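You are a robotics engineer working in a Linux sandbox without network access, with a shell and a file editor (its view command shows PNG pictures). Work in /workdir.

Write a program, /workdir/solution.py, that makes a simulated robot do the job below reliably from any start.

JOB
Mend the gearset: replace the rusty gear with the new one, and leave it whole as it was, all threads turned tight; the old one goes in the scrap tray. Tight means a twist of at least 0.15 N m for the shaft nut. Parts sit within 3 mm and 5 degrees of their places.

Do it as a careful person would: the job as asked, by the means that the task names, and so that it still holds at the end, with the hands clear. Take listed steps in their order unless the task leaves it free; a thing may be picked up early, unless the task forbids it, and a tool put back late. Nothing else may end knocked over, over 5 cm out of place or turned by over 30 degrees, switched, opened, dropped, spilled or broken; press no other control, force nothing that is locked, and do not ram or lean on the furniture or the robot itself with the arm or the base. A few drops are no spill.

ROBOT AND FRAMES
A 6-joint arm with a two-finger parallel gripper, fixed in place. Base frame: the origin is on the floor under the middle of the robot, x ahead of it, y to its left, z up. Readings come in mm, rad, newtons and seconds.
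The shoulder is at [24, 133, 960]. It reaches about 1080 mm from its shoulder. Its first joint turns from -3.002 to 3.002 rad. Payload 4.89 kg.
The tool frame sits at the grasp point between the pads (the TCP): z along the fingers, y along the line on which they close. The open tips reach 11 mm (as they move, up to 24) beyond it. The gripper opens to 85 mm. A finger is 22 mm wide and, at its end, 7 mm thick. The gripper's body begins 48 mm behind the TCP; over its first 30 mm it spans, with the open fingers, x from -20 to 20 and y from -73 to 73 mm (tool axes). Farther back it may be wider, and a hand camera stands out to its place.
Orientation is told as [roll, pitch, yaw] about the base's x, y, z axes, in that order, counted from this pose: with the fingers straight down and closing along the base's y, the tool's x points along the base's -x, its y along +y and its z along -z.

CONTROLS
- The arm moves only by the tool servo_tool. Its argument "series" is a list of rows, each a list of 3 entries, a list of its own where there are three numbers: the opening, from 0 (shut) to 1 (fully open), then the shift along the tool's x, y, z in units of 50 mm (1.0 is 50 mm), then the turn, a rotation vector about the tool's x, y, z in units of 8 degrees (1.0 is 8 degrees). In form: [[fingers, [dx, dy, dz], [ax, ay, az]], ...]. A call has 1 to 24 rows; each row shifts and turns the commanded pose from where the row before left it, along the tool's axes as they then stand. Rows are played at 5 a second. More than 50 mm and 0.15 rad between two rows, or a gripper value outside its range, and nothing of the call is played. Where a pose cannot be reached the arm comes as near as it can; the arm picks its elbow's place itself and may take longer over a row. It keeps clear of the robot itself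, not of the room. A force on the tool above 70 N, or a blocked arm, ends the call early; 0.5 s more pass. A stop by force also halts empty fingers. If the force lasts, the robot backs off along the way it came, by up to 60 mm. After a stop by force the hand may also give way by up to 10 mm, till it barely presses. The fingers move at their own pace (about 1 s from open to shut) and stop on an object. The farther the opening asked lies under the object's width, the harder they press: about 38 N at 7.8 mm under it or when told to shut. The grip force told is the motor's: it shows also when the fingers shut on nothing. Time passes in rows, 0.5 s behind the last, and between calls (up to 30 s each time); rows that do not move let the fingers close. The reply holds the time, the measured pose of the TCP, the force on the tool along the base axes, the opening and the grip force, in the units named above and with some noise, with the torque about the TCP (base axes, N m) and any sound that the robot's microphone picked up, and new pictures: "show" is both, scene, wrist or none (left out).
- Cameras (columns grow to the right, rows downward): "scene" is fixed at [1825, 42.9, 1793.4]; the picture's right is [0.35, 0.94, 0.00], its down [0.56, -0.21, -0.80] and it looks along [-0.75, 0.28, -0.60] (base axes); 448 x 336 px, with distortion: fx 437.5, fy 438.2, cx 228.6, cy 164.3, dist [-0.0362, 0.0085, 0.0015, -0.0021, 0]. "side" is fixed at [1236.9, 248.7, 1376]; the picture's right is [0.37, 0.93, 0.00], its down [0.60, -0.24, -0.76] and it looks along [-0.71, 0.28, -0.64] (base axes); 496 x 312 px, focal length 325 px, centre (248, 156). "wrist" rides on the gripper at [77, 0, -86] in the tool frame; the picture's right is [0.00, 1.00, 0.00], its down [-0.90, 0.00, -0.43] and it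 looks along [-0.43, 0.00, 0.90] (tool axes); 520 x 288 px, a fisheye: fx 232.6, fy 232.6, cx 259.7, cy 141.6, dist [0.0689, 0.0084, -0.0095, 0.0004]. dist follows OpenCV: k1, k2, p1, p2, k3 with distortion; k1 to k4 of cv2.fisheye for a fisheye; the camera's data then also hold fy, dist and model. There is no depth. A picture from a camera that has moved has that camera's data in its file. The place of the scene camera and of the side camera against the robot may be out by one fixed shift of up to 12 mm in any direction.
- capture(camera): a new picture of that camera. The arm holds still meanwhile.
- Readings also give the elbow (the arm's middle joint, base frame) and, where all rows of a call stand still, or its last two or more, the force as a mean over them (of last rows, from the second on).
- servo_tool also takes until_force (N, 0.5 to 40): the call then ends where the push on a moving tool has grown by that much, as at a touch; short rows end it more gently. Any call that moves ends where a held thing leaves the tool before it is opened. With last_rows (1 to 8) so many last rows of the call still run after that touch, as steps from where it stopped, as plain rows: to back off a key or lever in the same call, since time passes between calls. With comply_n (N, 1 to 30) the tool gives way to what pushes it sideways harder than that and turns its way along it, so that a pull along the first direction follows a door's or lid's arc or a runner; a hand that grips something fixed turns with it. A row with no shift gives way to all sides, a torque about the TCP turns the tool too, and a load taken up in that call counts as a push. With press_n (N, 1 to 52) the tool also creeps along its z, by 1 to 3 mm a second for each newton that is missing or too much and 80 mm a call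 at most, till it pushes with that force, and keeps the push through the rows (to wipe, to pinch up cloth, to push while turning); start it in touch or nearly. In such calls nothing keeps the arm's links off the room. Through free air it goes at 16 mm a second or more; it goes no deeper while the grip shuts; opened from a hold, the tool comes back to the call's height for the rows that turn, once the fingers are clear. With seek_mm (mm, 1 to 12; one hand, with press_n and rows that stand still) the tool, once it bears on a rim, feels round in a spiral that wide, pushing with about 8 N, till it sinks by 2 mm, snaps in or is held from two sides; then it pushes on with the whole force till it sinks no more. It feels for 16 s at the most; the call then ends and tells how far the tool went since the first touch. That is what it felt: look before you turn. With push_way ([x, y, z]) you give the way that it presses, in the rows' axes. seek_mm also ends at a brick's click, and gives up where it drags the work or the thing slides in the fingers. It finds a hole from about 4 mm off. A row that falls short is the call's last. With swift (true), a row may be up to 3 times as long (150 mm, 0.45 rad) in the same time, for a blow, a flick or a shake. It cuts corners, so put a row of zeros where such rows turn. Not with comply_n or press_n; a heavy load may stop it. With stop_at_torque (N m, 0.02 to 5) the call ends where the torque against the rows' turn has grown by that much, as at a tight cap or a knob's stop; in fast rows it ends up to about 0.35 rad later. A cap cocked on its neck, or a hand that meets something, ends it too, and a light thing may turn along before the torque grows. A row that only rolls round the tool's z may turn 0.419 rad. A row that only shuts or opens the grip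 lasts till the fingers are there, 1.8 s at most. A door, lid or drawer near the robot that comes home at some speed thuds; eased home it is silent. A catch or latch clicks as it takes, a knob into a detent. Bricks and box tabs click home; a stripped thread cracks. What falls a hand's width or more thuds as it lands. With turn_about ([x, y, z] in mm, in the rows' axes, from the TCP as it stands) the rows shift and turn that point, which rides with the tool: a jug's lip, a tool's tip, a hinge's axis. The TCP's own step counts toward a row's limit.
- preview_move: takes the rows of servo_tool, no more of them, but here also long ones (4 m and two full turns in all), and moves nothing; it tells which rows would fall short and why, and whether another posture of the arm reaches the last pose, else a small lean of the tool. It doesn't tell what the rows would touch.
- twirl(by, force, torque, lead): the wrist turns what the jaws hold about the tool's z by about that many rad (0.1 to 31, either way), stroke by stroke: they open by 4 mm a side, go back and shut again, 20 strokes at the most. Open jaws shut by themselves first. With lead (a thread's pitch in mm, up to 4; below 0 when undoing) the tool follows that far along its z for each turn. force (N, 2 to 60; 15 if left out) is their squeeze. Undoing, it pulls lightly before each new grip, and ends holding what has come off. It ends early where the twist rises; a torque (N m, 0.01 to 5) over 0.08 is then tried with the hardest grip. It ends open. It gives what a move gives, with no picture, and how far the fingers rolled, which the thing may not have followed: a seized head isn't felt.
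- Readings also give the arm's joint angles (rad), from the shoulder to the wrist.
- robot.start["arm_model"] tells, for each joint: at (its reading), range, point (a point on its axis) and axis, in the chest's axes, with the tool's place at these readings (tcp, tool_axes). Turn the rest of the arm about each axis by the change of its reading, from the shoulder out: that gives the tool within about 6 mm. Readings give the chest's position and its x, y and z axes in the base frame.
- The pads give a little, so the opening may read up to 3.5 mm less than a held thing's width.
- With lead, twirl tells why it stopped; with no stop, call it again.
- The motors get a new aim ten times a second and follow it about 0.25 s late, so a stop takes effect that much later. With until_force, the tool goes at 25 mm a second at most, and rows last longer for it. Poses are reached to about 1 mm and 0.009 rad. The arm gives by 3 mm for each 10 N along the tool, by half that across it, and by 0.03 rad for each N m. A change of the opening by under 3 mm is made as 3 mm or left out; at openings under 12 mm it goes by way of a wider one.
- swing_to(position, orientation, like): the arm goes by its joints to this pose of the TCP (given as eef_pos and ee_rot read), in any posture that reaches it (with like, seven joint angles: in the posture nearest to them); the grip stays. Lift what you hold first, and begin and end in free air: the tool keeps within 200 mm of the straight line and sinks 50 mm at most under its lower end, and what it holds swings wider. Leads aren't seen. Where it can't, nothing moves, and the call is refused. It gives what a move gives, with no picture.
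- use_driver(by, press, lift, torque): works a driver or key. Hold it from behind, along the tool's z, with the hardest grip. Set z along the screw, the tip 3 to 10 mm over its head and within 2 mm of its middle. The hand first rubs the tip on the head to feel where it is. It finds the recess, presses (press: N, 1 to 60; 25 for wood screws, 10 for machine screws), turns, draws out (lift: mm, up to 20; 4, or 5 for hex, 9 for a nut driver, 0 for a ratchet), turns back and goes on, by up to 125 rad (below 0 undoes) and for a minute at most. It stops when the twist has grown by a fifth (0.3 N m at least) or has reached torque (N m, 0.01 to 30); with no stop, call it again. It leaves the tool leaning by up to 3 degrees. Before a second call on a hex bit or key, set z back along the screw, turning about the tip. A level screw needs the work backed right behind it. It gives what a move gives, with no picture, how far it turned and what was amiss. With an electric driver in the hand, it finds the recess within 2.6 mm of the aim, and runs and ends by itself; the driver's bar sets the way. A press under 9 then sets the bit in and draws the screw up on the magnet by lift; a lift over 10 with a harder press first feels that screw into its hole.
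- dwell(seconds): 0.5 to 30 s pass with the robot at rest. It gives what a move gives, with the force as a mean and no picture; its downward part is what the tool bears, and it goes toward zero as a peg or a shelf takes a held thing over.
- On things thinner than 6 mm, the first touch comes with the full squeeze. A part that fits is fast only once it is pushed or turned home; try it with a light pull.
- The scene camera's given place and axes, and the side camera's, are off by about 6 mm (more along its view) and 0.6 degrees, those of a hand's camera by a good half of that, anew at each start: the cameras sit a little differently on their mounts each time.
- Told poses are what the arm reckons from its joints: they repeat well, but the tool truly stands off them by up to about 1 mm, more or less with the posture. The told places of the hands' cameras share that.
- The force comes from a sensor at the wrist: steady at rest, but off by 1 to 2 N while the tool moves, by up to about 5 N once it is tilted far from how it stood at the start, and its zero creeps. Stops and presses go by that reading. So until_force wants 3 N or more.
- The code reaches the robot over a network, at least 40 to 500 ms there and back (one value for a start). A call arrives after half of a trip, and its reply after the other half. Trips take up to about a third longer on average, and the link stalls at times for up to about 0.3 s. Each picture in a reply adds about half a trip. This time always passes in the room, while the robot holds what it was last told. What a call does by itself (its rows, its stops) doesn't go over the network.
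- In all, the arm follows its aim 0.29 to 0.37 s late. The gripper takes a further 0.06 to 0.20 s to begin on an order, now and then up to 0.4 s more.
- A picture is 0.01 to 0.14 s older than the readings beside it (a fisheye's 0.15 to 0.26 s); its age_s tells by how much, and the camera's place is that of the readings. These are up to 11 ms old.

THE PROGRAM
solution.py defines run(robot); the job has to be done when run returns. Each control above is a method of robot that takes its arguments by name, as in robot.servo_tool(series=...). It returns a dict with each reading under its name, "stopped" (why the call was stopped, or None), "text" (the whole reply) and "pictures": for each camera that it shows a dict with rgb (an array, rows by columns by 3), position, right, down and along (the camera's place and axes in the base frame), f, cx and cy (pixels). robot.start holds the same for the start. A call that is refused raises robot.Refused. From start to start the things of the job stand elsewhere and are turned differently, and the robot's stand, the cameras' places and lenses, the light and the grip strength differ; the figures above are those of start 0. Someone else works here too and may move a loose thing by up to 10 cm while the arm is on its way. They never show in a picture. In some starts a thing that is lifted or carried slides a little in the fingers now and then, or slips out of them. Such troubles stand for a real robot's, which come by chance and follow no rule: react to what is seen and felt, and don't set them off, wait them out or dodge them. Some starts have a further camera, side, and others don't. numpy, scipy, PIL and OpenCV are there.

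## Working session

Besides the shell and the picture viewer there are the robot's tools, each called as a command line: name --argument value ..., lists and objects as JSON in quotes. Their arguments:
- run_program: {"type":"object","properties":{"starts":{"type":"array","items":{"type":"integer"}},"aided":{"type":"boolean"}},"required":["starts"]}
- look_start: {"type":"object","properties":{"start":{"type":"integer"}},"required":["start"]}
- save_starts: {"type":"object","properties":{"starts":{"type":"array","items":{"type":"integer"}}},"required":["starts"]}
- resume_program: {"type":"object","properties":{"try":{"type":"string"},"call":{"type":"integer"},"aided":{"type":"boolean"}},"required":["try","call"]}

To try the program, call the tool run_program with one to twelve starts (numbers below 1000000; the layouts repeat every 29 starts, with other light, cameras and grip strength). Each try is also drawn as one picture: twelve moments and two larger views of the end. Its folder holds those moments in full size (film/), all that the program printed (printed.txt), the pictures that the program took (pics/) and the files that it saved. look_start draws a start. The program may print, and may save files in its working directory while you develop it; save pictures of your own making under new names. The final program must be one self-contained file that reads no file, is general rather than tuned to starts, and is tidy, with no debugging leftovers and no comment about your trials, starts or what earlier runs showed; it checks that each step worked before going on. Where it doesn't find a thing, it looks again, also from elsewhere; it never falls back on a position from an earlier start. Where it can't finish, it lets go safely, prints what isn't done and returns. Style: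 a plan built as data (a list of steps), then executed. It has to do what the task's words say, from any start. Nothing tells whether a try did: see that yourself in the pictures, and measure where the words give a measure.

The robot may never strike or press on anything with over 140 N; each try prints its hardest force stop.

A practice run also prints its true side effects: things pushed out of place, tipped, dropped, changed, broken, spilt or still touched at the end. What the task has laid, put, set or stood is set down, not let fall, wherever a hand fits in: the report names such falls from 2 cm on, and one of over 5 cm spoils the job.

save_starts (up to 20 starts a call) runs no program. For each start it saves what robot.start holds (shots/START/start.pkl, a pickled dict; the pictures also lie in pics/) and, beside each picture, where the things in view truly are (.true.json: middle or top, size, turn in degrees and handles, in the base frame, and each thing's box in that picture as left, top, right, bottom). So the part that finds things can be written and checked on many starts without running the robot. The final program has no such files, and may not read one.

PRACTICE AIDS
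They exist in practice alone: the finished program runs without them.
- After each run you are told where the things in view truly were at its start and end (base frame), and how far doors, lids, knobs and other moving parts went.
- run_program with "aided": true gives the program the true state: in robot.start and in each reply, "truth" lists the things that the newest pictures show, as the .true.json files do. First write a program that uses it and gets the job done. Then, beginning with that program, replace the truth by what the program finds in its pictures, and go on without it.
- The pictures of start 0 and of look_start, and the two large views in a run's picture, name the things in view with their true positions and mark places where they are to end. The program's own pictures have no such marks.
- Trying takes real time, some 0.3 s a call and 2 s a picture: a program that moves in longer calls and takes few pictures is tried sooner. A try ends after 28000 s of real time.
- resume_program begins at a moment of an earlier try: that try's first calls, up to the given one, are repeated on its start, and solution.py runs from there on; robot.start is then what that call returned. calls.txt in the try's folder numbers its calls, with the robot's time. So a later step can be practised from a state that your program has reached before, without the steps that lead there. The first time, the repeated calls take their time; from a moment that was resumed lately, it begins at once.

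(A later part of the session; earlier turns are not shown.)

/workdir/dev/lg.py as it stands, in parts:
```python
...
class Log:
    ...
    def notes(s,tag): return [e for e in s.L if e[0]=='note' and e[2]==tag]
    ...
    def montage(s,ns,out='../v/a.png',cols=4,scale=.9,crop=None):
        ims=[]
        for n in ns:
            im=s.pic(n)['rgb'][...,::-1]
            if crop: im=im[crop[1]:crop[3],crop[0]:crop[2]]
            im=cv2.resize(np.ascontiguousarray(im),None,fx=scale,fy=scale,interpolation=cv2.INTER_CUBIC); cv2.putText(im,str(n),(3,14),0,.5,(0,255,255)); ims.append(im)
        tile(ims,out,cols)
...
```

View /workdir/v/a.png

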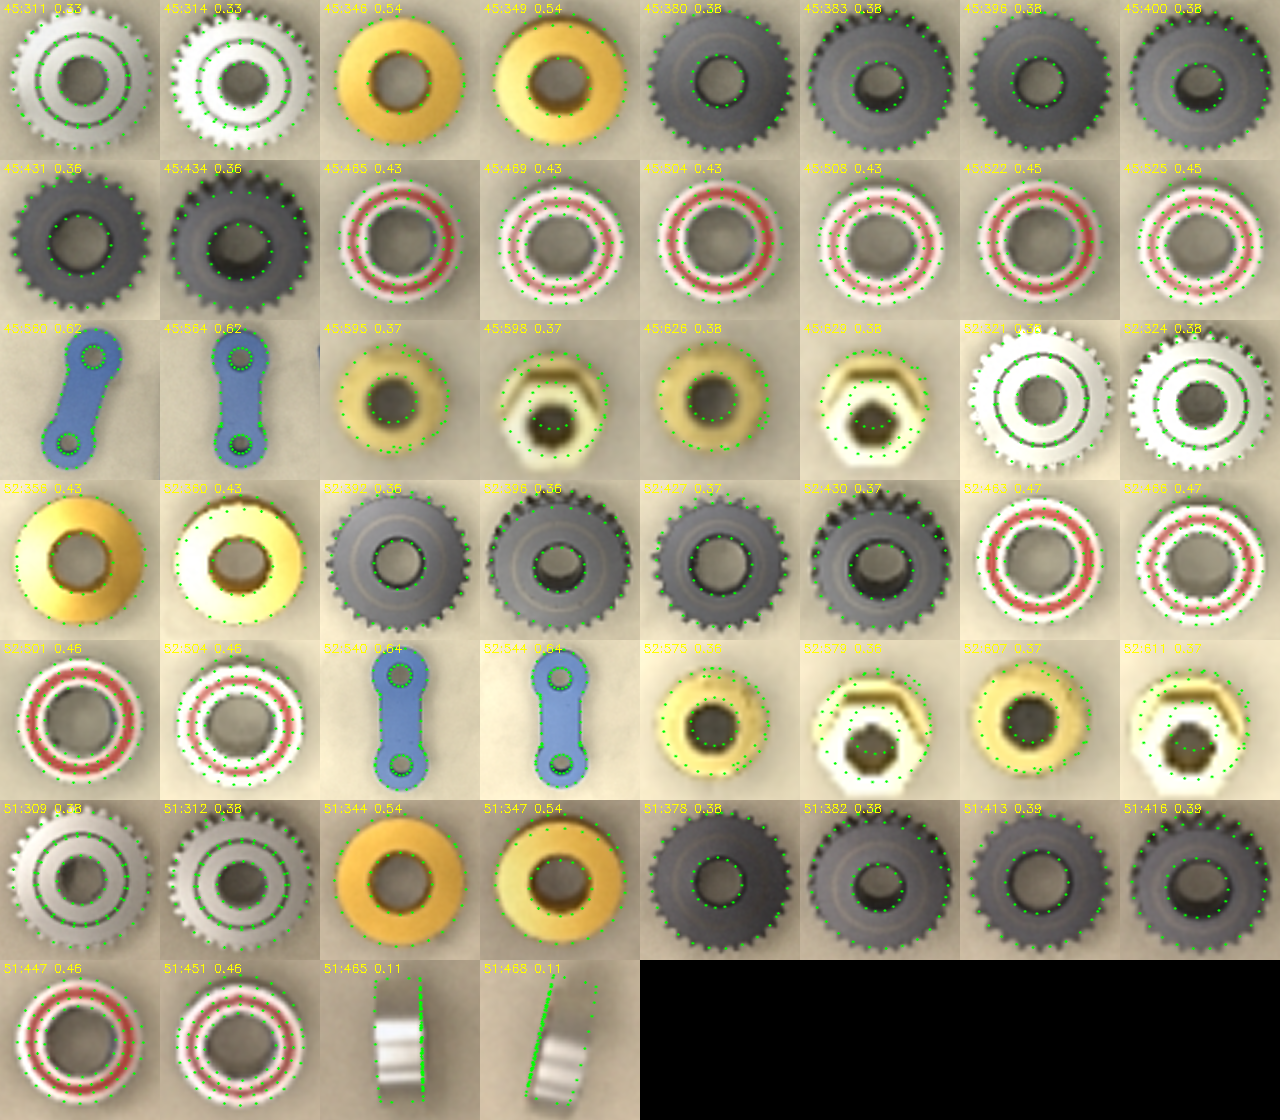

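```bash
cd /workdir/dev; python3 - <<'E'
from lg import *
g=Log('015_start52')
ns=[e[1] for e in g.notes('check') if e[3]['name'] in('rusty gear',) and e[3]['what'] in ('lifted',)]+[e[1] for e in g.notes('locate') if e[3]['name'] in('new gear','first nut','second nut','synchro ring')]
c0=g.notes('calib')[-1][1]
ns=[n for n in g.looks if c0<n<c0+5]+ns+[n for n in g.looks if 280<n<300]
print(ns); g.montage(ns[:9],cols=3,scale=.82)
E
cat > ../solution.py <<'E'
def run(robot):
    print(robot.start['arm_model'])
    for rows in ([[1,[0,0,1],[0,0,0]]], [[1,[0,0,1],[0,0,0]],[1,[-14,0,0],[0,0,0]]], [[1,[0,0,0],[0,0,20]],[1,[0,0,0],[0,0,20]]],[[1,[0,-3,0],[0,0,0]]],[[1,[0,0,0],[11,0,0]]]):
        r=robot.preview_move(series=rows); print({k:v for k,v in r.items() if k not in('pictures',)})
E
```

```text
[27, 303, 61, 85, 283, 321, 356, 575, 607, 283, 286, 290, 293, 298]
```

run_program --starts '[44]' --aided true

```text
start 44: the program ran to its end; ended at 2 s after 5 calls; force stops 0; side effects: none; picture: runs/016_start44/film.png
truly, at the start (base frame, mm): small silver gear middle [465.0, 440.0, 753.0], turned 0.0 degrees; new gear middle [263.0, 447.0, 728.0], turned -30.0 degrees; brass synchro ring middle [415.0, 440.0, 767.0], turned 0.0 degrees; large black gear middle [465.0, 440.0, 781.0], turned 0.0 degrees; small black gear middle [415.0, 440.0, 781.0], turned 0.0 degrees; ball bearing middle [415.0, 440.0, 795.0], turned 0.0 degrees; ball bearing middle [465.0, 440.0, 795.0], turned 0.0 degrees; bridge plate middle [440.0, 440.0, 805.0], turned 0.0 degrees; shaft nut middle [415.0, 440.0, 816.0], turned 0.0 degrees; shaft nut middle [465.0, 440.0, 816.0], turned 0.0 degrees; rusty gear middle [415.0, 440.0, 753.0], turned 0.0 degrees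; scrap top [609.0, 359.0, 724.0], turned -25.0 degrees
truly, at the end (base frame, mm): small silver gear middle [465.0, 440.0, 753.0], turned 0.0 degrees; new gear middle [263.0, 447.0, 728.0], turned -30.0 degrees; brass synchro ring middle [415.0, 440.0, 767.0], turned 0.0 degrees; large black gear middle [465.0, 440.0, 781.0], turned 0.0 degrees; small black gear middle [415.0, 440.0, 781.0], turned 0.0 degrees; ball bearing middle [415.0, 440.0, 795.0], turned 0.0 degrees; ball bearing middle [465.0, 440.0, 795.0], turned 0.0 degrees; bridge plate middle [440.0, 440.0, 805.0], turned 0.0 degrees; shaft nut middle [415.0, 440.0, 816.0], turned 0.0 degrees; shaft nut middle [465.0, 440.0, 816.0], turned 0.0 degrees; rusty gear middle [415.0, 440.0, 753.0], turned 0.0 degrees; scrap top [609.0, 359.0, 724.0], turned -25.0 degrees
e': 'ball bearing', 'centre': [465.0, 440.0, 795.0], 'size': [35.0, 35.0, 12.0], 'yaw': 0.0, 'tilt': 0, 'foot_top_z': [789.0, 801.0]}, {'name': 'bridge plate', 'centre': [440.0, 440.0, 805.0], 'size': [80.0, 30.0, 9.0], 'yaw': 0.0, 'tilt': 0, 'foot_top_z': [801.0, 810.0]}, {'name': 'shaft nut', 'centre': [415.0, 440.0, 816.0], 'size': [22.0, 20.0, 13.0], 'yaw': 0.0, 'tilt': 0, 'foot_top_z': [810.0, 823.0]}, {'name': 'shaft nut', 'centre': [465.0, 440.0, 816.0], 'size': [22.0, 20.0, 13.0], 'yaw': 0.0, 'tilt': 0, 'foot_top_z': [810.0, 823.0]}, {'name': 'rusty gear', 'centre': [415.0, 440.0, 753.0], 'size': [57.0, 57.0, 16.0], 'yaw': 0.0, 'tilt': 0, 'foot_top_z': [745.0, 761.0]}, {'name': 'scrap', 'top': [609.0, 359.0, 724.0], 'size': [124.0, 104.0], 'yaw': -25.0}]}
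{'stopped': None, 'text': 'every row is in reach', 'every row is in reach': '', 'truth': [{'name': 'small silver gear', 'centre': [465.0, 440.0, 753.0], 'size': [41.0, 41.0, 16.0], 'yaw': 0.0, 'tilt': 0, 'foot_top_z': [745.0, 761.0]}, {'name': 'new gear', 'centre': [263.0, 447.0, 728.0], 'size': [57.0, 57.0, 16.0], 'yaw': -30.0, 'tilt': 0, 'foot_top_z': [720.0, 736.0]}, {'name': 'brass synchro ring', 'centre': [415.0, 440.0, 767.0], 'size': [42.0, 42.0, 12.0], 'yaw': 0.0, 'tilt': 0, 'foot_top_z': [761.0, 773.0]}, {'name': 'large black gear', 'centre': [465.0, 440.0, 781.0], 'size': [55.0, 55.0, 16.0], 'yaw': 0.0, 'tilt': 0, 'foot_top_z': [773.0, 789.0]}, {'name': 'small black gear', 'centre': [415.0, 440.0, 781.0], 'size': [43.0, 43.0, 16.0], 'yaw': 0.0, 'tilt': 0, 'foot_top_z': [773.0, 789.0]}, {'name': 'ball bearing', 'centre': [415.0, 440.0, 795.0], 'size': [35.0, 35.0, 12.0], 'yaw': 0.0, 'tilt': 0, 'foot_top_z': [789.0, 801.0]}, {'name': 'ball bearing', 'centre': [465.0, 440.0, 795.0], 'size': [35.0, 35.0, 12.0], 'yaw': 0.0, 'tilt': 0, 'foot_top_z': [789.0, 801.0]}, {'name': 'bridge plate', 'centre': [440.0, 440.0, 805.0], 'size': [80.0, 30.0, 9.0], 'yaw': 0.0, 'tilt': 0, 'foot_top_z': [801.0, 810.0]}, {'name': 'shaft nut', 'centre': [415.0, 440.0, 816.0], 'size': [22.0, 20.0, 13.0], 'yaw': 0.0, 'tilt': 0, 'foot_top_z': [810.0, 823.0]}, {'name': 'shaft nut', 'centre': [465.0, 440.0, 816.0], 'size': [22.0, 20.0, 13.0], 'yaw': 0.0, 'tilt': 0, 'foot_top_z': [810.0, 823.0]}, {'name': 'rusty gear', 'centre': [415.0, 440.0, 753.0], 'size': [57.0, 57.0, 16.0], 'yaw': 0.0, 'tilt': 0, 'foot_top_z': [745.0, 761.0]}, {'name': 'scrap', 'top': [609.0, 359.0, 724.0], 'size': [124.0, 104.0], 'yaw': -25.0}]}
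```

View /workdir/v/a.png

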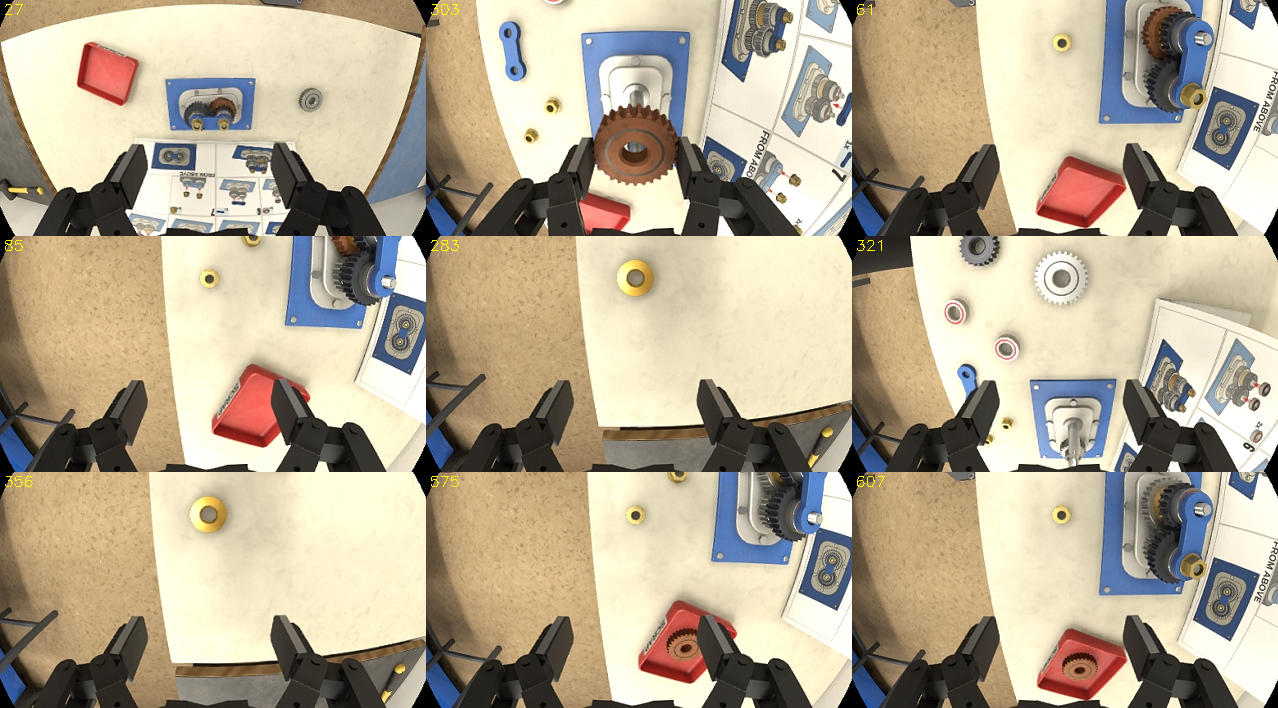

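```bash
cd /workdir/dev; wc -l *.py build.sh; cat build.sh; cat p1_base.py
```

```text
    54 calib.py
    47 cam.py
    39 coarse.py
  1323 core.py
    15 crops.py
    17 exp.py
    31 fit1.py
    52 lg.py
    22 map1.py
    28 map2.py
   340 p1_base.py
   341 p2_see.py
   176 p2b_parts.py
   466 p3_job.py
    45 p8_truth.py
    36 p9_aid.py
    36 tonestat.py
    13 build.sh
  3081 total
#!/bin/bash
cd /workdir/dev
case $1 in
 aided) python3 - <<'P'
s=''.join(open(f).read() for f in ('p1_base.py','p2_see.py','p2b_parts.py','p3_job.py'))
open('../solution.py','w').write(s+open('p9_aid.py').read().replace('#AID',open('p8_truth.py').read()))
P
;;
 spy) cat p1_base.py p2_see.py p2b_parts.py p3_job.py p9_aid.py > ../solution.py;;
 final) cat p1_base.py p2_see.py p2b_parts.py p3_job.py > ../solution.py;;
esac
cat p1_base.py p2_see.py p2b_parts.py p3_job.py > core.py
python3 -m py_compile ../solution.py && wc -l ../solution.py
"""Mend the gearset: strip it down to the rusty gear, swap that gear, and build it up again.

Lengths are in mm, angles in rad. After the survey every place is told in the gearset's frame:
the origin lies on the bench under the middle of the base plate, x runs along the line of the
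shafts, y away from the robot and z up.
"""
from collections import namedtuple
from dataclasses import dataclass
from functools import lru_cache

import cv2
import numpy as np
from scipy import ndimage, optimize
from scipy.spatial.transform import Rotation

# ---------------------------------------------------------------------------------------------
# The job
# ---------------------------------------------------------------------------------------------

# width: between the jaws; radius: of the whole outline; bore: radius of the hole at the faces;
# bite: fingertips above the underside; band: radii of a ring drawn on the faces;
# fold: how often in a turn the outline repeats; phase: where a tooth stands on the seated part,
# as a share of the step between two teeth, counted from the line of the shafts.
Shape = namedtuple("Shape", "kind colour width radius height bore bite band fold phase",
                   defaults=(2.5, None, 0, 0.0))
NUT = Shape("nut", "brass", 19.6, 11.0, 13.0, 4.9, bite=3.6, fold=6)
BRIDGE = Shape("bridge", "blue", 22.0, 40.0, 9.0, 5.8, bite=2.0, fold=2)
BEARING = Shape("bearing", "red", 35.0, 17.4, 12.0, 9.9, band=(12.3, 14.7))
RING = Shape("ring", "brass", 42.0, 21.0, 12.0, 10.2)
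SMALL_GEAR = Shape("gear", "black", 43.0, 21.5, 16.0, 10.3, fold=22, phase=0.5)
LARGE_GEAR = Shape("gear", "black", 55.0, 27.5, 16.0, 10.3, fold=28, phase=0.5)
RUSTY_GEAR = Shape("gear", "rust", 56.7, 28.2, 16.0, 10.3, bite=8.5, band=(17.4, 20.1), fold=29)
NEW_GEAR = Shape("gear", "steel", 56.3, 28.2, 16.0, 10.2, bite=8.5, band=(18.1, 19.4), fold=29)

# name, shape, shaft (1: the rusty gear's, -1: the other, 0: both), height of its seat
PARTS = [
    ("first nut", NUT, 1, 90.0),
    ("second nut", NUT, -1, 90.0),
    ("bridge plate", BRIDGE, 0, 81.0),
    ("first bearing", BEARING, 1, 69.0),
    ("second bearing", BEARING, -1, 69.0),
    ("small black gear", SMALL_GEAR, 1, 53.0),
    ("large black gear", LARGE_GEAR, -1, 53.0),
    ("synchro ring", RING, 1, 41.0),
    ("rusty gear", RUSTY_GEAR, 1, 25.0),
    ("new gear", NEW_GEAR, 1, 25.0),
]

PLAN = [
    ("survey", None),
    ("take_off", "first nut"),
    ("take_off", "second nut"),
    ("take_off", "bridge plate"),
    ("take_off", "first bearing"),
    ("take_off", "second bearing"),
    ("take_off", "small black gear"),
    ("take_off", "large black gear"),
    ("take_off", "synchro ring"),
    ("scrap", "rusty gear"),
    ("put_on", "new gear"),
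    ("put_on", "synchro ring"),
    ("put_on", "large black gear"),
    ("put_on", "small black gear"),
    ("put_on", "second bearing"),
    ("put_on", "first bearing"),
    ("put_on", "bridge plate"),
    ("screw_on", "second nut"),
    ("screw_on", "first nut"),
    ("tighten", "second nut"),
    ("tighten", "first nut"),
    ("withdraw", None),
]

PLATE = (99.1, 64.15, 3.5)      # half length, half width, thickness
SHAFT_OFFSET = 25.0
SHAFT_TOP = 101.0
STACK_TOP = 103.0
PITCH = 1.5
NUT_FLANGE = 2.0
NUT_TORQUE = 0.4
TRAY = (65.0, 55.0, 30.0)       # half length, half width, height
TRAY_FLOOR = 4.0
USUAL_BENCH = 720.0             # first guess only: the height is then measured and felt

TRAVEL = 146.0                  # TCP height at which a held part clears the gearset
HIGH = 320.0                    # TCP height that clears everything on the bench
CAMERA = np.array([77.0, 0.0, -86.0])
UP = np.array([0.0, 0.0, 1.0])
DOWN = np.diag([-1.0, 1.0, -1.0])
FULL = 85.0
QUARTER = np.pi / 2


class Trouble(Exception):
    """A step went wrong in a way that another go may mend."""


class Slipped(Trouble):
    """The held part is no longer between the fingers."""


class Unfinished(Exception):
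    """The job cannot go on."""


@dataclass(eq=False)
class Part:
    name: str
    shape: Shape
    shaft: int
    seat: float
    on_shaft: bool = True
    place: np.ndarray = None    # middle of the underside, where it was last seen lying loose
    turn: float = 0.0


def rot_z(angle):
    c, s = np.cos(angle), np.sin(angle)
    return np.array([[c, -s, 0.0], [s, c, 0.0], [0.0, 0.0, 1.0]])


def wrap(angle, period=2 * np.pi):
    return (angle + period / 2) % period - period / 2


def at_height(place, z):
    return np.array([place[0], place[1], z], float)


def apart(a, b):
    return float(np.hypot(a[0] - b[0], a[1] - b[1]))


def tip_reach(opening):
    """How far the fingertips stand beyond the TCP."""
    return float(np.interp(opening, (0, 20, 34, 42, 55, 65, 85),
                           (24.2, 24.4, 23.3, 22.4, 20.1, 17.7, 11.0)))


def grip_height(shape):
    """Height of the TCP over the underside of a part that is held as meant."""
    return shape.bite + tip_reach(shape.width)


class Frame:
    """An upright frame, given in the robot's base frame."""

    def __init__(self, origin=(0.0, 0.0, 0.0), yaw=0.0):
        self.origin, self.yaw, self.axes = np.array(origin, float), yaw, rot_z(yaw)

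    def local(self, points):
        return (np.asarray(points, float) - self.origin) @ self.axes

    def base(self, points):
        return self.origin + np.asarray(points, float) @ self.axes.T


class Pose:
    """The TCP's place, the tool's turn about the upright and its lean (a level rotation vector)."""

    def __init__(self, place, yaw=0.0, lean=(0.0, 0.0)):
        self.place, self.yaw, self.lean = np.array(place, float), float(yaw), np.array(lean, float)
        self.axes = Rotation.from_rotvec([*self.lean, 0.0]).as_matrix() @ rot_z(self.yaw) @ DOWN

    def at(self, z):
        return Pose(at_height(self.place, z), self.yaw, self.lean)

    def toward(self, other, share):
        return Pose(self.place + share * (other.place - self.place),
                    self.yaw + share * (other.yaw - self.yaw),
                    self.lean + share * (other.lean - self.lean))


def camera_pose(place, yaw):
    """The upright tool pose that puts the wrist camera at this place."""
    return Pose(np.asarray(place, float) - rot_z(yaw) @ DOWN @ CAMERA, yaw)


# ---------------------------------------------------------------------------------------------
# The arm
# ---------------------------------------------------------------------------------------------

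class Arm:
    """Moves in absolute poses, on top of the robot's relative rows."""

    UPPER_AND_FOREARM = 795.0
    SIDE_OFFSET = 133.3
    WRIST_OFFSET = 99.7
    HAND_LENGTH = 242.0
    WRIST_TURN = 2.85

    def __init__(self, robot):
        self.robot = robot
        self.reply = robot.start
        self.shoulder = np.add(robot.start["chest position"], robot.start["arm_model"]["point"][0])
        self.jaws = min(FULL, robot.start["opening"])
        self.held = None
        self.use_frame(Frame())

    def use_frame(self, frame):
        self.frame = frame
        self.aim = self.measured()

    @property
    def opening(self):
        return self.reply["opening"]

    @property
    def height(self):
        return self.reply["eef_pos"][2] - self.frame.origin[2]

    @property
    def force(self):
        return np.array(self.reply.get("mean force", self.reply["force"])) @ self.frame.axes

    def measured(self):
        axes = self.frame.axes.T @ Rotation.from_euler("xyz", self.reply["ee_rot"]).as_matrix()
        lean = np.cross([0.0, 0.0, 1.0], axes[:, 2])
        lean /= np.sinc(np.arccos(np.clip(axes[2, 2], -1, 1)) / np.pi)
        level = Rotation.from_rotvec(-lean).as_matrix() @ axes
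        joints = self.reply["joint angles"]
        rough = joints[0] - joints[-1] - self.frame.yaw
        yaw = rough + wrap(np.arctan2(level[1, 0], level[0, 0]) - rough)
        return Pose(self.frame.local(self.reply["eef_pos"]), yaw, lean[:2])

    def outward(self, place):
        """The level direction from the shoulder to a place."""
        way = at_height(place - self.frame.local(self.shoulder), 0.0)
        return way / np.linalg.norm(way)

    def reaches(self, pose):
        wrist = self.frame.base(pose.place - self.HAND_LENGTH * pose.axes[:, 2]) - self.shoulder
        far = np.hypot(wrist[0], wrist[1])
        if far < 300:
            return False
        out = np.sqrt(far ** 2 - self.SIDE_OFFSET ** 2) - self.WRIST_OFFSET
        first_joint = np.arctan2(wrist[1], wrist[0]) - np.arcsin(self.SIDE_OFFSET / far)
        return (np.hypot(out, wrist[2]) < self.UPPER_AND_FOREARM
                and abs(first_joint - self.frame.yaw - pose.yaw) < self.WRIST_TURN)

    def line(self, start, goal, step):
        turn = abs(goal.yaw - start.yaw) + np.linalg.norm(goal.lean - start.lean)
        count = int(np.ceil(max(np.linalg.norm(goal.place - start.place) / step, turn / 0.14, 1)))
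        return [start.toward(goal, (i + 1) / count) for i in range(count)]

    def play(self, poses, **options):
        """Run through the poses, a row each. Tells whether the robot stopped on the way."""
        for first in range(0, len(poses), 24):
            rows = []
            for pose in poses[first:first + 24]:
                shift = (pose.place - self.aim.place) @ self.aim.axes / 50.0
                turn = Rotation.from_matrix(self.aim.axes.T @ pose.axes).as_rotvec() / np.radians(8)
                rows.append([self.jaws / FULL, shift.round(7).tolist(), turn.round(7).tolist()])
                self.aim = pose
            self.reply = self.robot.servo_tool(series=rows, show="none", **options)
            stop = self.reply["stopped"] or ""
            if "row's line" in stop:
                self.aim = self.aim.at(self.height)
            elif stop or "out of reach" in self.reply["text"]:
                self.aim = self.measured()
            self.check_grip()
            if stop:
                return True
        return False

    def check_grip(self):
        if self.held is not None and self.opening < self.held.shape.width - 4.5:
            part, self.held = self.held, None
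            part.place = at_height(self.aim.place, 0.0)
            raise Slipped(f"the {part.name} left the fingers")

    def rest(self):
        """Stand still for a moment, so that the force is read as a mean."""
        self.play([self.aim] * 3)

    def travel(self, goal, via=()):
        """Move through free air. The last row drops and rolls a little, which settles the arm
        on its aim, so that the measured pose can correct the reckoned one."""
        for _ in range(3):
            roll = np.copysign(0.03, goal.yaw - self.aim.yaw)
            near = Pose(goal.place + [0.0, 0.0, 4.0], goal.yaw - roll, goal.lean)
            stops = [self.aim, *via, near]
            step = 45.0 if self.held is None else 25.0
            poses = [pose for a, b in zip(stops, stops[1:]) for pose in self.line(a, b, step)]
            if self.play(poses + [goal] * 3):
                raise Trouble("the arm was stopped on its way")
            measured, via = self.measured(), ()
            off = np.linalg.norm(measured.place - goal.place)
            askew = np.linalg.norm(measured.lean - goal.lean) + abs(measured.yaw - goal.yaw) / 2
            close = off < 1.0 and askew < 0.012
            self.aim = self.aim.toward(measured, 0.3 if close else 0.8)
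            if close:
                return
        if off > 3.0 or askew > 0.03:
            raise Trouble("the arm did not get where it was sent")

    def feel(self, z, force=5.0, step=4.0):
        """Go straight up or down to z, or till something resists. Tells whether something did."""
        return self.play(self.line(self.aim, self.aim.at(z), step), until_force=force)

    def rise(self, z, slowly=0.0):
        """Go straight up to z, the first stretch slowly."""
        for _ in range(3):
            if z <= self.aim.place[2]:
                return
            eased = self.aim.at(min(z, self.aim.place[2] + slowly))
            if not self.play(self.line(self.aim, eased, 3.0) + self.line(eased, self.aim.at(z), 20.0)):
                return
        raise Trouble("the arm was stopped while lifting")

    def set_jaws(self, opening):
        self.jaws = float(np.clip(opening, 0.0, FULL))
        self.rest()

    def grip(self, part):
        """Close on the part. Tells whether something of its width is between the jaws."""
        self.set_jaws(part.shape.width - 9.0)
        if abs(self.opening - part.shape.width) < 2.0:
            self.held = part
        return self.held is part

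    def release(self, opening):
        self.held = None
        self.set_jaws(opening)

    def press(self, force):
        self.play([self.aim] * 14, press_n=force)
        self.aim = Pose(self.measured().place, self.aim.yaw, self.aim.lean)

    def twirl(self, **options):
        """Turn a nut, and tell why the turning ended."""
        self.held = None
        self.reply = self.robot.twirl(force=30, **options)
        self.aim = self.measured()
        self.jaws = min(FULL, self.opening)
        return self.reply["stopped"] or ""

    def picture(self, camera="wrist"):
        return self.robot.capture(camera=camera)["pictures"][camera]
```

```bash
cd /workdir/dev; cat p2_see.py
```

```text
# ---------------------------------------------------------------------------------------------
# Pictures
# ---------------------------------------------------------------------------------------------

class View:
    """A picture and its camera. mount corrects the camera's told place and axes."""

    def __init__(self, picture, frame, mount=np.zeros(6)):
        self.lens = picture
        self.rgb = np.asarray(picture["rgb"], np.float32)[..., :3]
        u, _, vt = np.linalg.svd(np.column_stack([picture[k] for k in ("right", "down", "along")]))
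        self.told_axes = frame.axes.T @ u @ vt
        self.told_place = frame.local(picture["position"])
        self.usable = np.ones(self.rgb.shape[:2], np.uint8)
        self.bench = bench_tones(tones(self.rgb))
        self.remount(mount)

    def remount(self, mount):
        self.place = self.told_place + self.told_axes @ mount[:3]
        self.axes = self.told_axes @ Rotation.from_rotvec(mount[3:]).as_matrix()

    def project(self, points):
        x, y, z = np.moveaxis((np.asarray(points, float) - self.place) @ self.axes, -1, 0)
        lens = self.lens
        if lens.get("model") == "fisheye":
            r = np.hypot(x, y) + 1e-9
            angle = np.arctan2(r, z)
            scale = angle * np.polyval([*lens["dist"][::-1], 1.0], angle ** 2) / r
            u, v, ahead = x * scale, y * scale, angle < 1.05
        else:
            u, v = x / np.maximum(z, 1.0), y / np.maximum(z, 1.0)
            r2 = u * u + v * v
            ahead = (z > 1.0) & (r2 < 1.5)
            if lens.get("dist") is not None:
                k1, k2, p1, p2, k3 = lens["dist"]
                scale = 1 + r2 * (k1 + r2 * (k2 + r2 * k3))
                u, v = (u * scale + 2 * p1 * u * v + p2 * (r2 + 2 * u * u),
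                        v * scale + 2 * p2 * u * v + p1 * (r2 + 2 * v * v))
        pixels = np.stack([lens["cx"] + lens["f"] * u,
                           lens["cy"] + lens.get("fy", lens["f"]) * v], -1)
        return np.where(ahead[..., None], pixels, -1000.0)

    def sample(self, points, blend=cv2.INTER_LINEAR):
        """Colours at a 2-D array of points, and which of them the picture shows."""
        pixels = self.project(points).astype(np.float32)
        rgb = cv2.remap(self.rgb, pixels, None, blend, borderMode=cv2.BORDER_REPLICATE)
        return rgb, cv2.remap(self.usable, pixels, None, cv2.INTER_NEAREST) > 0

    def hide_hand(self, pose, opening, held=None):
        """Mask the rows from the fingertips down, and the held part."""
        tips = [(11.0, side * opening / 2, tip_reach(opening)) for side in (-1, 1)]
        self.usable[int(self.project(pose.place + tips @ pose.axes.T)[:, 1].min()) - 8:] = 0
        if held is not None:
            angles = np.linspace(0, 2 * np.pi, 24)
            rim = [((held.radius + 5) * np.cos(a), (held.radius + 5) * np.sin(a), grip_height(held) - z)
                   for a in angles for z in (-3.0, held.height)]
            hull = cv2.convexHull(self.project(pose.place + rim @ pose.axes.T).astype(np.int32))
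            cv2.fillConvexPoly(self.usable, hull, 0)


def grid(centre, half, cell):
    """A level grid of points: rows run along y, columns along x."""
    x, y = np.meshgrid(*[cell * np.arange(-round(h / cell), round(h / cell) + 1) for h in half])
    return np.asarray(centre, float) + np.stack([x, y, np.zeros_like(x)], -1)


def box(half, yaw, cell, size):
    points = grid((0, 0, 0), (size, size), cell) @ rot_z(yaw)
    inside = np.minimum(half[0] - abs(points[..., 0]), half[1] - abs(points[..., 1]))
    return np.clip(inside / cell + 0.5, 0, 1).astype(np.float32)


def ramp(value, low, high):
    return np.clip((value - low) / (high - low), 0.0, 1.0)


def tones(rgb):
    """Brightness, redness and blueness on a log scale, so that a colour cast only shifts them."""
    r, g, b = np.moveaxis(np.log(rgb + 8.0), -1, 0)
    return np.stack([(r + g + b) / 3, r - g, b - (r + g) / 2], -1)


def bench_tones(values):
    """The tones of the bare bench: the commonest among the brighter of those given."""
    values = values.reshape(-1, 3)[::5]
    values = values[values[:, 0] >= np.median(values[:, 0]) - 0.3]
    middle = np.median(values, 0)
    for width in (0.15, 0.06):
        alike = np.abs(values[:, 1:] - middle[1:]).max(1) < width
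        if alike.any():
            middle = np.median(values[alike], 0)
    return middle


def best_match(evidence, kernels):
    """The best score of any kernel anywhere: score, row and column, index of the kernel."""
    scores = np.array([cv2.filter2D(evidence.astype(np.float32), -1, kernel,
                                    borderType=cv2.BORDER_CONSTANT) for kernel in kernels])
    index, row, column = np.unravel_index(scores.argmax(), scores.shape)
    return float(scores.max()), (row, column), index


def find_plate(view, centre, half, cell, yaws):
    """Search for the base plate's blue margin: score, place, yaw."""
    points = grid(centre, (half, half), cell)
    rgb, seen = view.sample(points)
    blueness = tones(rgb)[..., 2] - bench_tones(tones(view.rgb))[2]
    kernels = []
    for yaw in yaws:
        core, inner, plate, gap, around = (box(size, yaw, cell, 150) for size in (
            (66, 36), (76, 46), (98, 63), (104, 69), (122, 87)))
        margin, around = plate - inner, around - gap
        kernels.append(margin / margin.sum() - 1.5 * around / around.sum() - 0.3 * core / core.sum())
    score, where, index = best_match(ramp(blueness, 0.25, 0.6) * seen, kernels)
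    return score, points[where], yaws[index]


def plate_outline(plate, view):
    """Points and outward normals on the plate's silhouette. plate: x, y, bench height, yaw."""
    axes = rot_z(plate[3])
    eye = (view.place - plate[:3]) @ axes
    points, normals = [], []
    for side in range(4):
        normal, along, _ = rot_z(side * QUARTER).T
        out, length = PLATE[side % 2], PLATE[1 - side % 2]
        edge = normal * out + [0.0, 0.0, 0.0 if eye @ normal > out else PLATE[2]]
        points.append(edge + np.linspace(7 - length, length - 7, 40)[:, None] * along)
        normals.append(np.tile(normal, (40, 1)))
    return plate[:3] + np.concatenate(points) @ axes.T, np.concatenate(normals) @ axes.T


def plate_edges(plate, view, reach):
    """Pixels where blue gives way to bench near the outline, and which of them are sound."""
    points, normals = plate_outline(plate, view)
    steps = np.arange(-reach - 3, reach + 3.01, 0.25)
    rgb, seen = view.sample(points[:, None] + steps[:, None] * normals[:, None])
    if not seen.all(1).any():
        return view.project(points), np.zeros(len(points), bool)
    bench = np.median(rgb[seen.all(1), -1], 0) + 1.0
    blue = rgb[..., 2] / bench[2] - rgb[..., 0] / bench[0]
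    steepest = 12 + ndimage.gaussian_filter1d(blue, 3, axis=1, order=1)[:, 12:-12].argmin(1)
    rows = np.arange(len(points))
    window = blue[rows[:, None], steepest[:, None] + np.arange(-12, 13)]
    inside, outside = window[:, :3].mean(1), window[:, -3:].mean(1)
    share = (window - outside[:, None]) / np.maximum(inside - outside, 1e-3)[:, None]
    offset = 0.25 * share.sum(1) - 3.125
    sound = (seen.all(1) & (inside > max(0.15, 0.6 * np.median(inside))) & (abs(offset) < 1)
             & (abs(outside) < 0.2 * inside) & (rgb[rows, steepest + 12].sum(1) > 0.6 * bench.sum()))
    return view.project(points + (steps[steepest] + offset)[:, None] * normals), sound


def fit_plate(views, plate, height_doubt):
    """Fit the plate's pose and the wrist camera's true mount to the plate's edges in all views.
    Gives both, the edges' scatter in pixels and the share of the outline that was found."""
    prior = np.r_[plate, np.zeros(7)]
    doubt = np.array([50, 50, height_doubt, 1, 4, 4, 4, 0.01, 0.01, 0.01, 0.2])
    values = prior

    def misfit(trial):
        errors = []
        for view, (pixels, sound) in zip(views, edges):
            view.remount(trial[4:10])
            points, normals = plate_outline(trial[:4], view)
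            start = view.project(points)
            along = view.project(points + np.cross([0, 0, 1], normals)) - start
            gap = pixels - start
            across = (gap[:, 0] * along[:, 1] - gap[:, 1] * along[:, 0]) / (np.hypot(*along.T) + 1e-9)
            errors.append(across[sound] - trial[10])
        return np.concatenate(errors + [0.5 * (trial - prior) / doubt])

    for reach in (12, 6, 3, 2):
        for view in views:
            view.remount(values[4:10])
        edges = [plate_edges(values[:4], view, reach) for view in views]
        values = optimize.least_squares(misfit, values, loss="soft_l1", f_scale=0.3,
                                        x_scale=np.minimum(doubt, 1.0)).x
    scatter = 1.5 * np.median(abs(misfit(values)))
    return values[:4], values[4:10], scatter, np.mean([sound for _, sound in edges])


class TopView:
    """A picture redrawn as seen from above, true to scale at one height."""

    def __init__(self, view, centre, half, cell):
        self.cell = cell
        self.points = grid(centre, half, cell)
        rgb, self.seen = view.sample(self.points)
        whole = tones(view.rgb)[view.usable > 0]
        self.tones = (tones(rgb) - bench_tones(whole)).astype(np.float32)

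    def smooth(self, image, width):
        return cv2.GaussianBlur(image.astype(np.float32), (0, 0), width / self.cell)

    def busy(self, width):
        """How far from bare bench each point looks, 0 to 1."""
        light, red, blue = np.moveaxis(self.smooth(self.tones, width), -1, 0)
        slope = np.sqrt(sum(ndimage.gaussian_gradient_magnitude(layer, 0.7 * width / self.cell) ** 2
                            for layer in (light, red, blue))) * width / self.cell
        return np.maximum.reduce([ramp(slope, 0.01, 0.03), ramp(abs(blue), 0.05, 0.11),
                                  ramp(abs(red), 0.05, 0.11), ramp(-light, 0.5, 0.8)])

    def colour(self, name):
        """How well each point matches a part's colour, 0 to 1."""
        light, red, blue = np.moveaxis(self.tones, -1, 0)
        if name == "blue":
            match = ramp(blue, 0.3, 0.6)
        elif name == "red":
            match = ramp(red, 0.15, 0.45)
        elif name == "rust":
            match = ramp(red, 0.15, 0.3) * ramp(-light, 0.2, 0.45)
        elif name == "brass":
            match = ramp(-blue, 0.12, 0.35) * ramp(-red, -0.4, -0.25)
        elif name == "black":
            match = ramp(-light, 0.4, 0.7) * ramp(-abs(red), -0.25, -0.15) * ramp(-abs(blue - 0.2), -0.4, -0.3)
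        else:
            match = self.busy(2.0) * ramp(light, -0.9, -0.6) * ramp(-abs(red), -0.16, -0.1) * ramp(-abs(blue - 0.1), -0.3, -0.2)
        return match * self.seen


def find_tray(view, centre, half):
    """Search for the scrap tray: score, place, yaw of its long side."""
    top = TopView(view, at_height(centre, TRAY[2] / 2), half, 3.0)
    evidence = (2 * ramp(top.tones[..., 1], 0.25, 0.5) - 1) * top.seen
    yaws = np.radians(np.arange(-90, 90, 4))
    kernels = []
    for yaw in yaws:
        tray = box((TRAY[0] + 2, TRAY[1] + 2), yaw, 3.0, 110)
        around = box((TRAY[0] + 20, TRAY[1] + 20), yaw, 3.0, 110) - tray
        kernels.append((tray - around) / (tray + around).sum())
    score, where, index = best_match(evidence, kernels)
    return score, top.points[where], yaws[index]


# ---------------------------------------------------------------------------------------------
# The bench
# ---------------------------------------------------------------------------------------------

def hand_points(opening):
    """Points on the skin of the hand and its camera, in the tool's frame."""
    half, tip = opening / 2, tip_reach(opening)
    layers = [(0, 11, half + 7), (12, 11, half + 10), (28, 11, half + 17), (42, 14, min(74, half + 34)),
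              (58, 20, 74), (85, 20, 74), (100, 40, 45), (170, 45, 45)]
    points = [(x * wide, side * y, tip - up) for up, wide, span in layers for x in (-1, 0, 1)
              for side in (-1, 1) for y in ((half, span) if up < 50 else (0, span / 2, span))]
    points += [(x, y, z) for x in (50, 78, 105) for y in (-26, 0, 26) for z in (-66, -115)]
    return np.array(points, float)


class Bench:
    """What stands on the bench, as a map of heights."""

    CELL = 2.0
    HALF = (520.0, 320.0)
    LEVELS = np.array([0, 3, 10, 24, 32, 50, 70, 104, 135, 170, 215, 270])

    def __init__(self):
        self.points = grid((0, 0, 0), self.HALF, self.CELL)
        self.x, self.y = self.points[..., 0], self.points[..., 1]
        self.busy = np.ones(self.x.shape, bool)
        self.red = np.zeros(self.x.shape, bool)
        self.tall = np.zeros(self.x.shape)
        self.gearset = np.zeros(self.x.shape)
        for half_x, half_y, top in (PLATE, (72, 44, 16), (60, 33, 25), (54, 29, 69), (43, 18, STACK_TOP)):
            self.gearset[(abs(self.x) <= half_x) & (abs(self.y) <= half_y)] = top

    def update(self, view):
        top = TopView(view, (0, 0, 0), self.HALF, self.CELL)
        away = np.linalg.norm(self.points[..., :2] - view.place[:2], axis=-1) / view.place[2]
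        shown = ndimage.binary_erosion(top.seen, iterations=2) & (away < 1.0)
        shown &= ~self.behind_gearset(view)
        self.busy[shown] = top.busy(2.0)[shown] > 0.5
        self.red[shown] = top.tones[shown, 1] > 0.3

    def behind_gearset(self, view):
        """The cells that the gearset covers in this view."""
        corners = [(x * half_x, y * half_y, top) for x in (-1, 1) for y in (-1, 1)
                   for half_x, half_y, top in ((58, 33, 0), (58, 33, 69), (46, 21, STACK_TOP))]
        rays = corners - view.place
        shadow = view.place + rays * (view.place[2] / -rays[:, 2:])
        mask = np.zeros(self.x.shape, np.uint8)
        cv2.fillConvexPoly(mask, cv2.convexHull(self.cells(shadow).astype(np.int32)), 1)
        return mask > 0

    def cells(self, places):
        return (np.asarray(places)[..., :2] + self.HALF) / self.CELL

    def room(self, blocked):
        return np.minimum(cv2.distanceTransform((~blocked).astype(np.uint8), cv2.DIST_L2, 5), 500) * self.CELL

    def things(self):
        """The cells that loose things, the bench's edges and the unseen take up."""
        busy = self.busy & (self.room(self.gearset > 0) > 7)
        busy = ndimage.binary_opening(busy, iterations=1, border_value=1)
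        bare, count = ndimage.label(~ndimage.binary_closing(busy, iterations=2, border_value=1))
        sizes = np.bincount(bare.ravel(), minlength=2)
        return bare != 1 + sizes[1:].argmax()

    def note_tall_things(self):
        """Broad things behind the gearset may be tall: take them for steep slopes."""
        things = self.things()
        areas, _ = ndimage.label(self.room(things) > 14)
        things |= self.room((areas > 0) & (areas != areas[self.gearset > 0].max())) < 18
        things &= self.room(self.red) > 12
        broad = self.room(self.room(~things) > 42) < 46
        self.tall = np.where(broad & (self.y > 0), 2.2 * self.room(~broad) + 10, 0.0)

    def clearance(self, opening, spare=None):
        """A function that tells how much room the hand has at a pose. spare: place and radius of
        a part that is not to count."""
        things = self.things()
        if spare is not None:
            things &= np.hypot(self.x - spare[0][0], self.y - spare[0][1]) > spare[1]
        heights = np.maximum.reduce([self.gearset, self.tall, things * TRAY[2]])
        rooms = np.array([self.room(heights > level) for level in self.LEVELS])
        hand = hand_points(opening)

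        def room_at(pose):
            points = pose.place + hand @ pose.axes.T
            column, row = np.clip(self.cells(points).round().astype(int), 0,
                                  np.array(self.x.shape[::-1]) - 1).T
            level = np.maximum(np.searchsorted(self.LEVELS, points[:, 2] - 2) - 1, 0)
            return min(40.0, np.where(points[:, 2] > HIGH - 30, 40.0, rooms[level, row, column]).min())

        return room_at

    def free_spots(self, shape):
        """Places to lay a part down with room for the fingers, the best first."""
        room = self.room(self.things() | (self.gearset > 0))
        if shape.kind == "bridge":
            room = ndimage.minimum_filter1d(room, int(2 * SHAFT_OFFSET / self.CELL), axis=1)
        short = np.maximum(shape.width / 2 + 42 - room, 0)
        cost = np.hypot(self.x, 2 * np.maximum(self.y + 120, 0)) + 40 * short
        cost[(room < shape.width / 2 + 14) | (self.y > 20)] = np.inf
        for _ in range(12):
            best = np.unravel_index(cost.argmin(), cost.shape)
            if np.isinf(cost[best]):
                return
            yield self.points[best]
            cost[np.hypot(self.x - self.x[best], self.y - self.y[best]) < 30] = np.inf
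```

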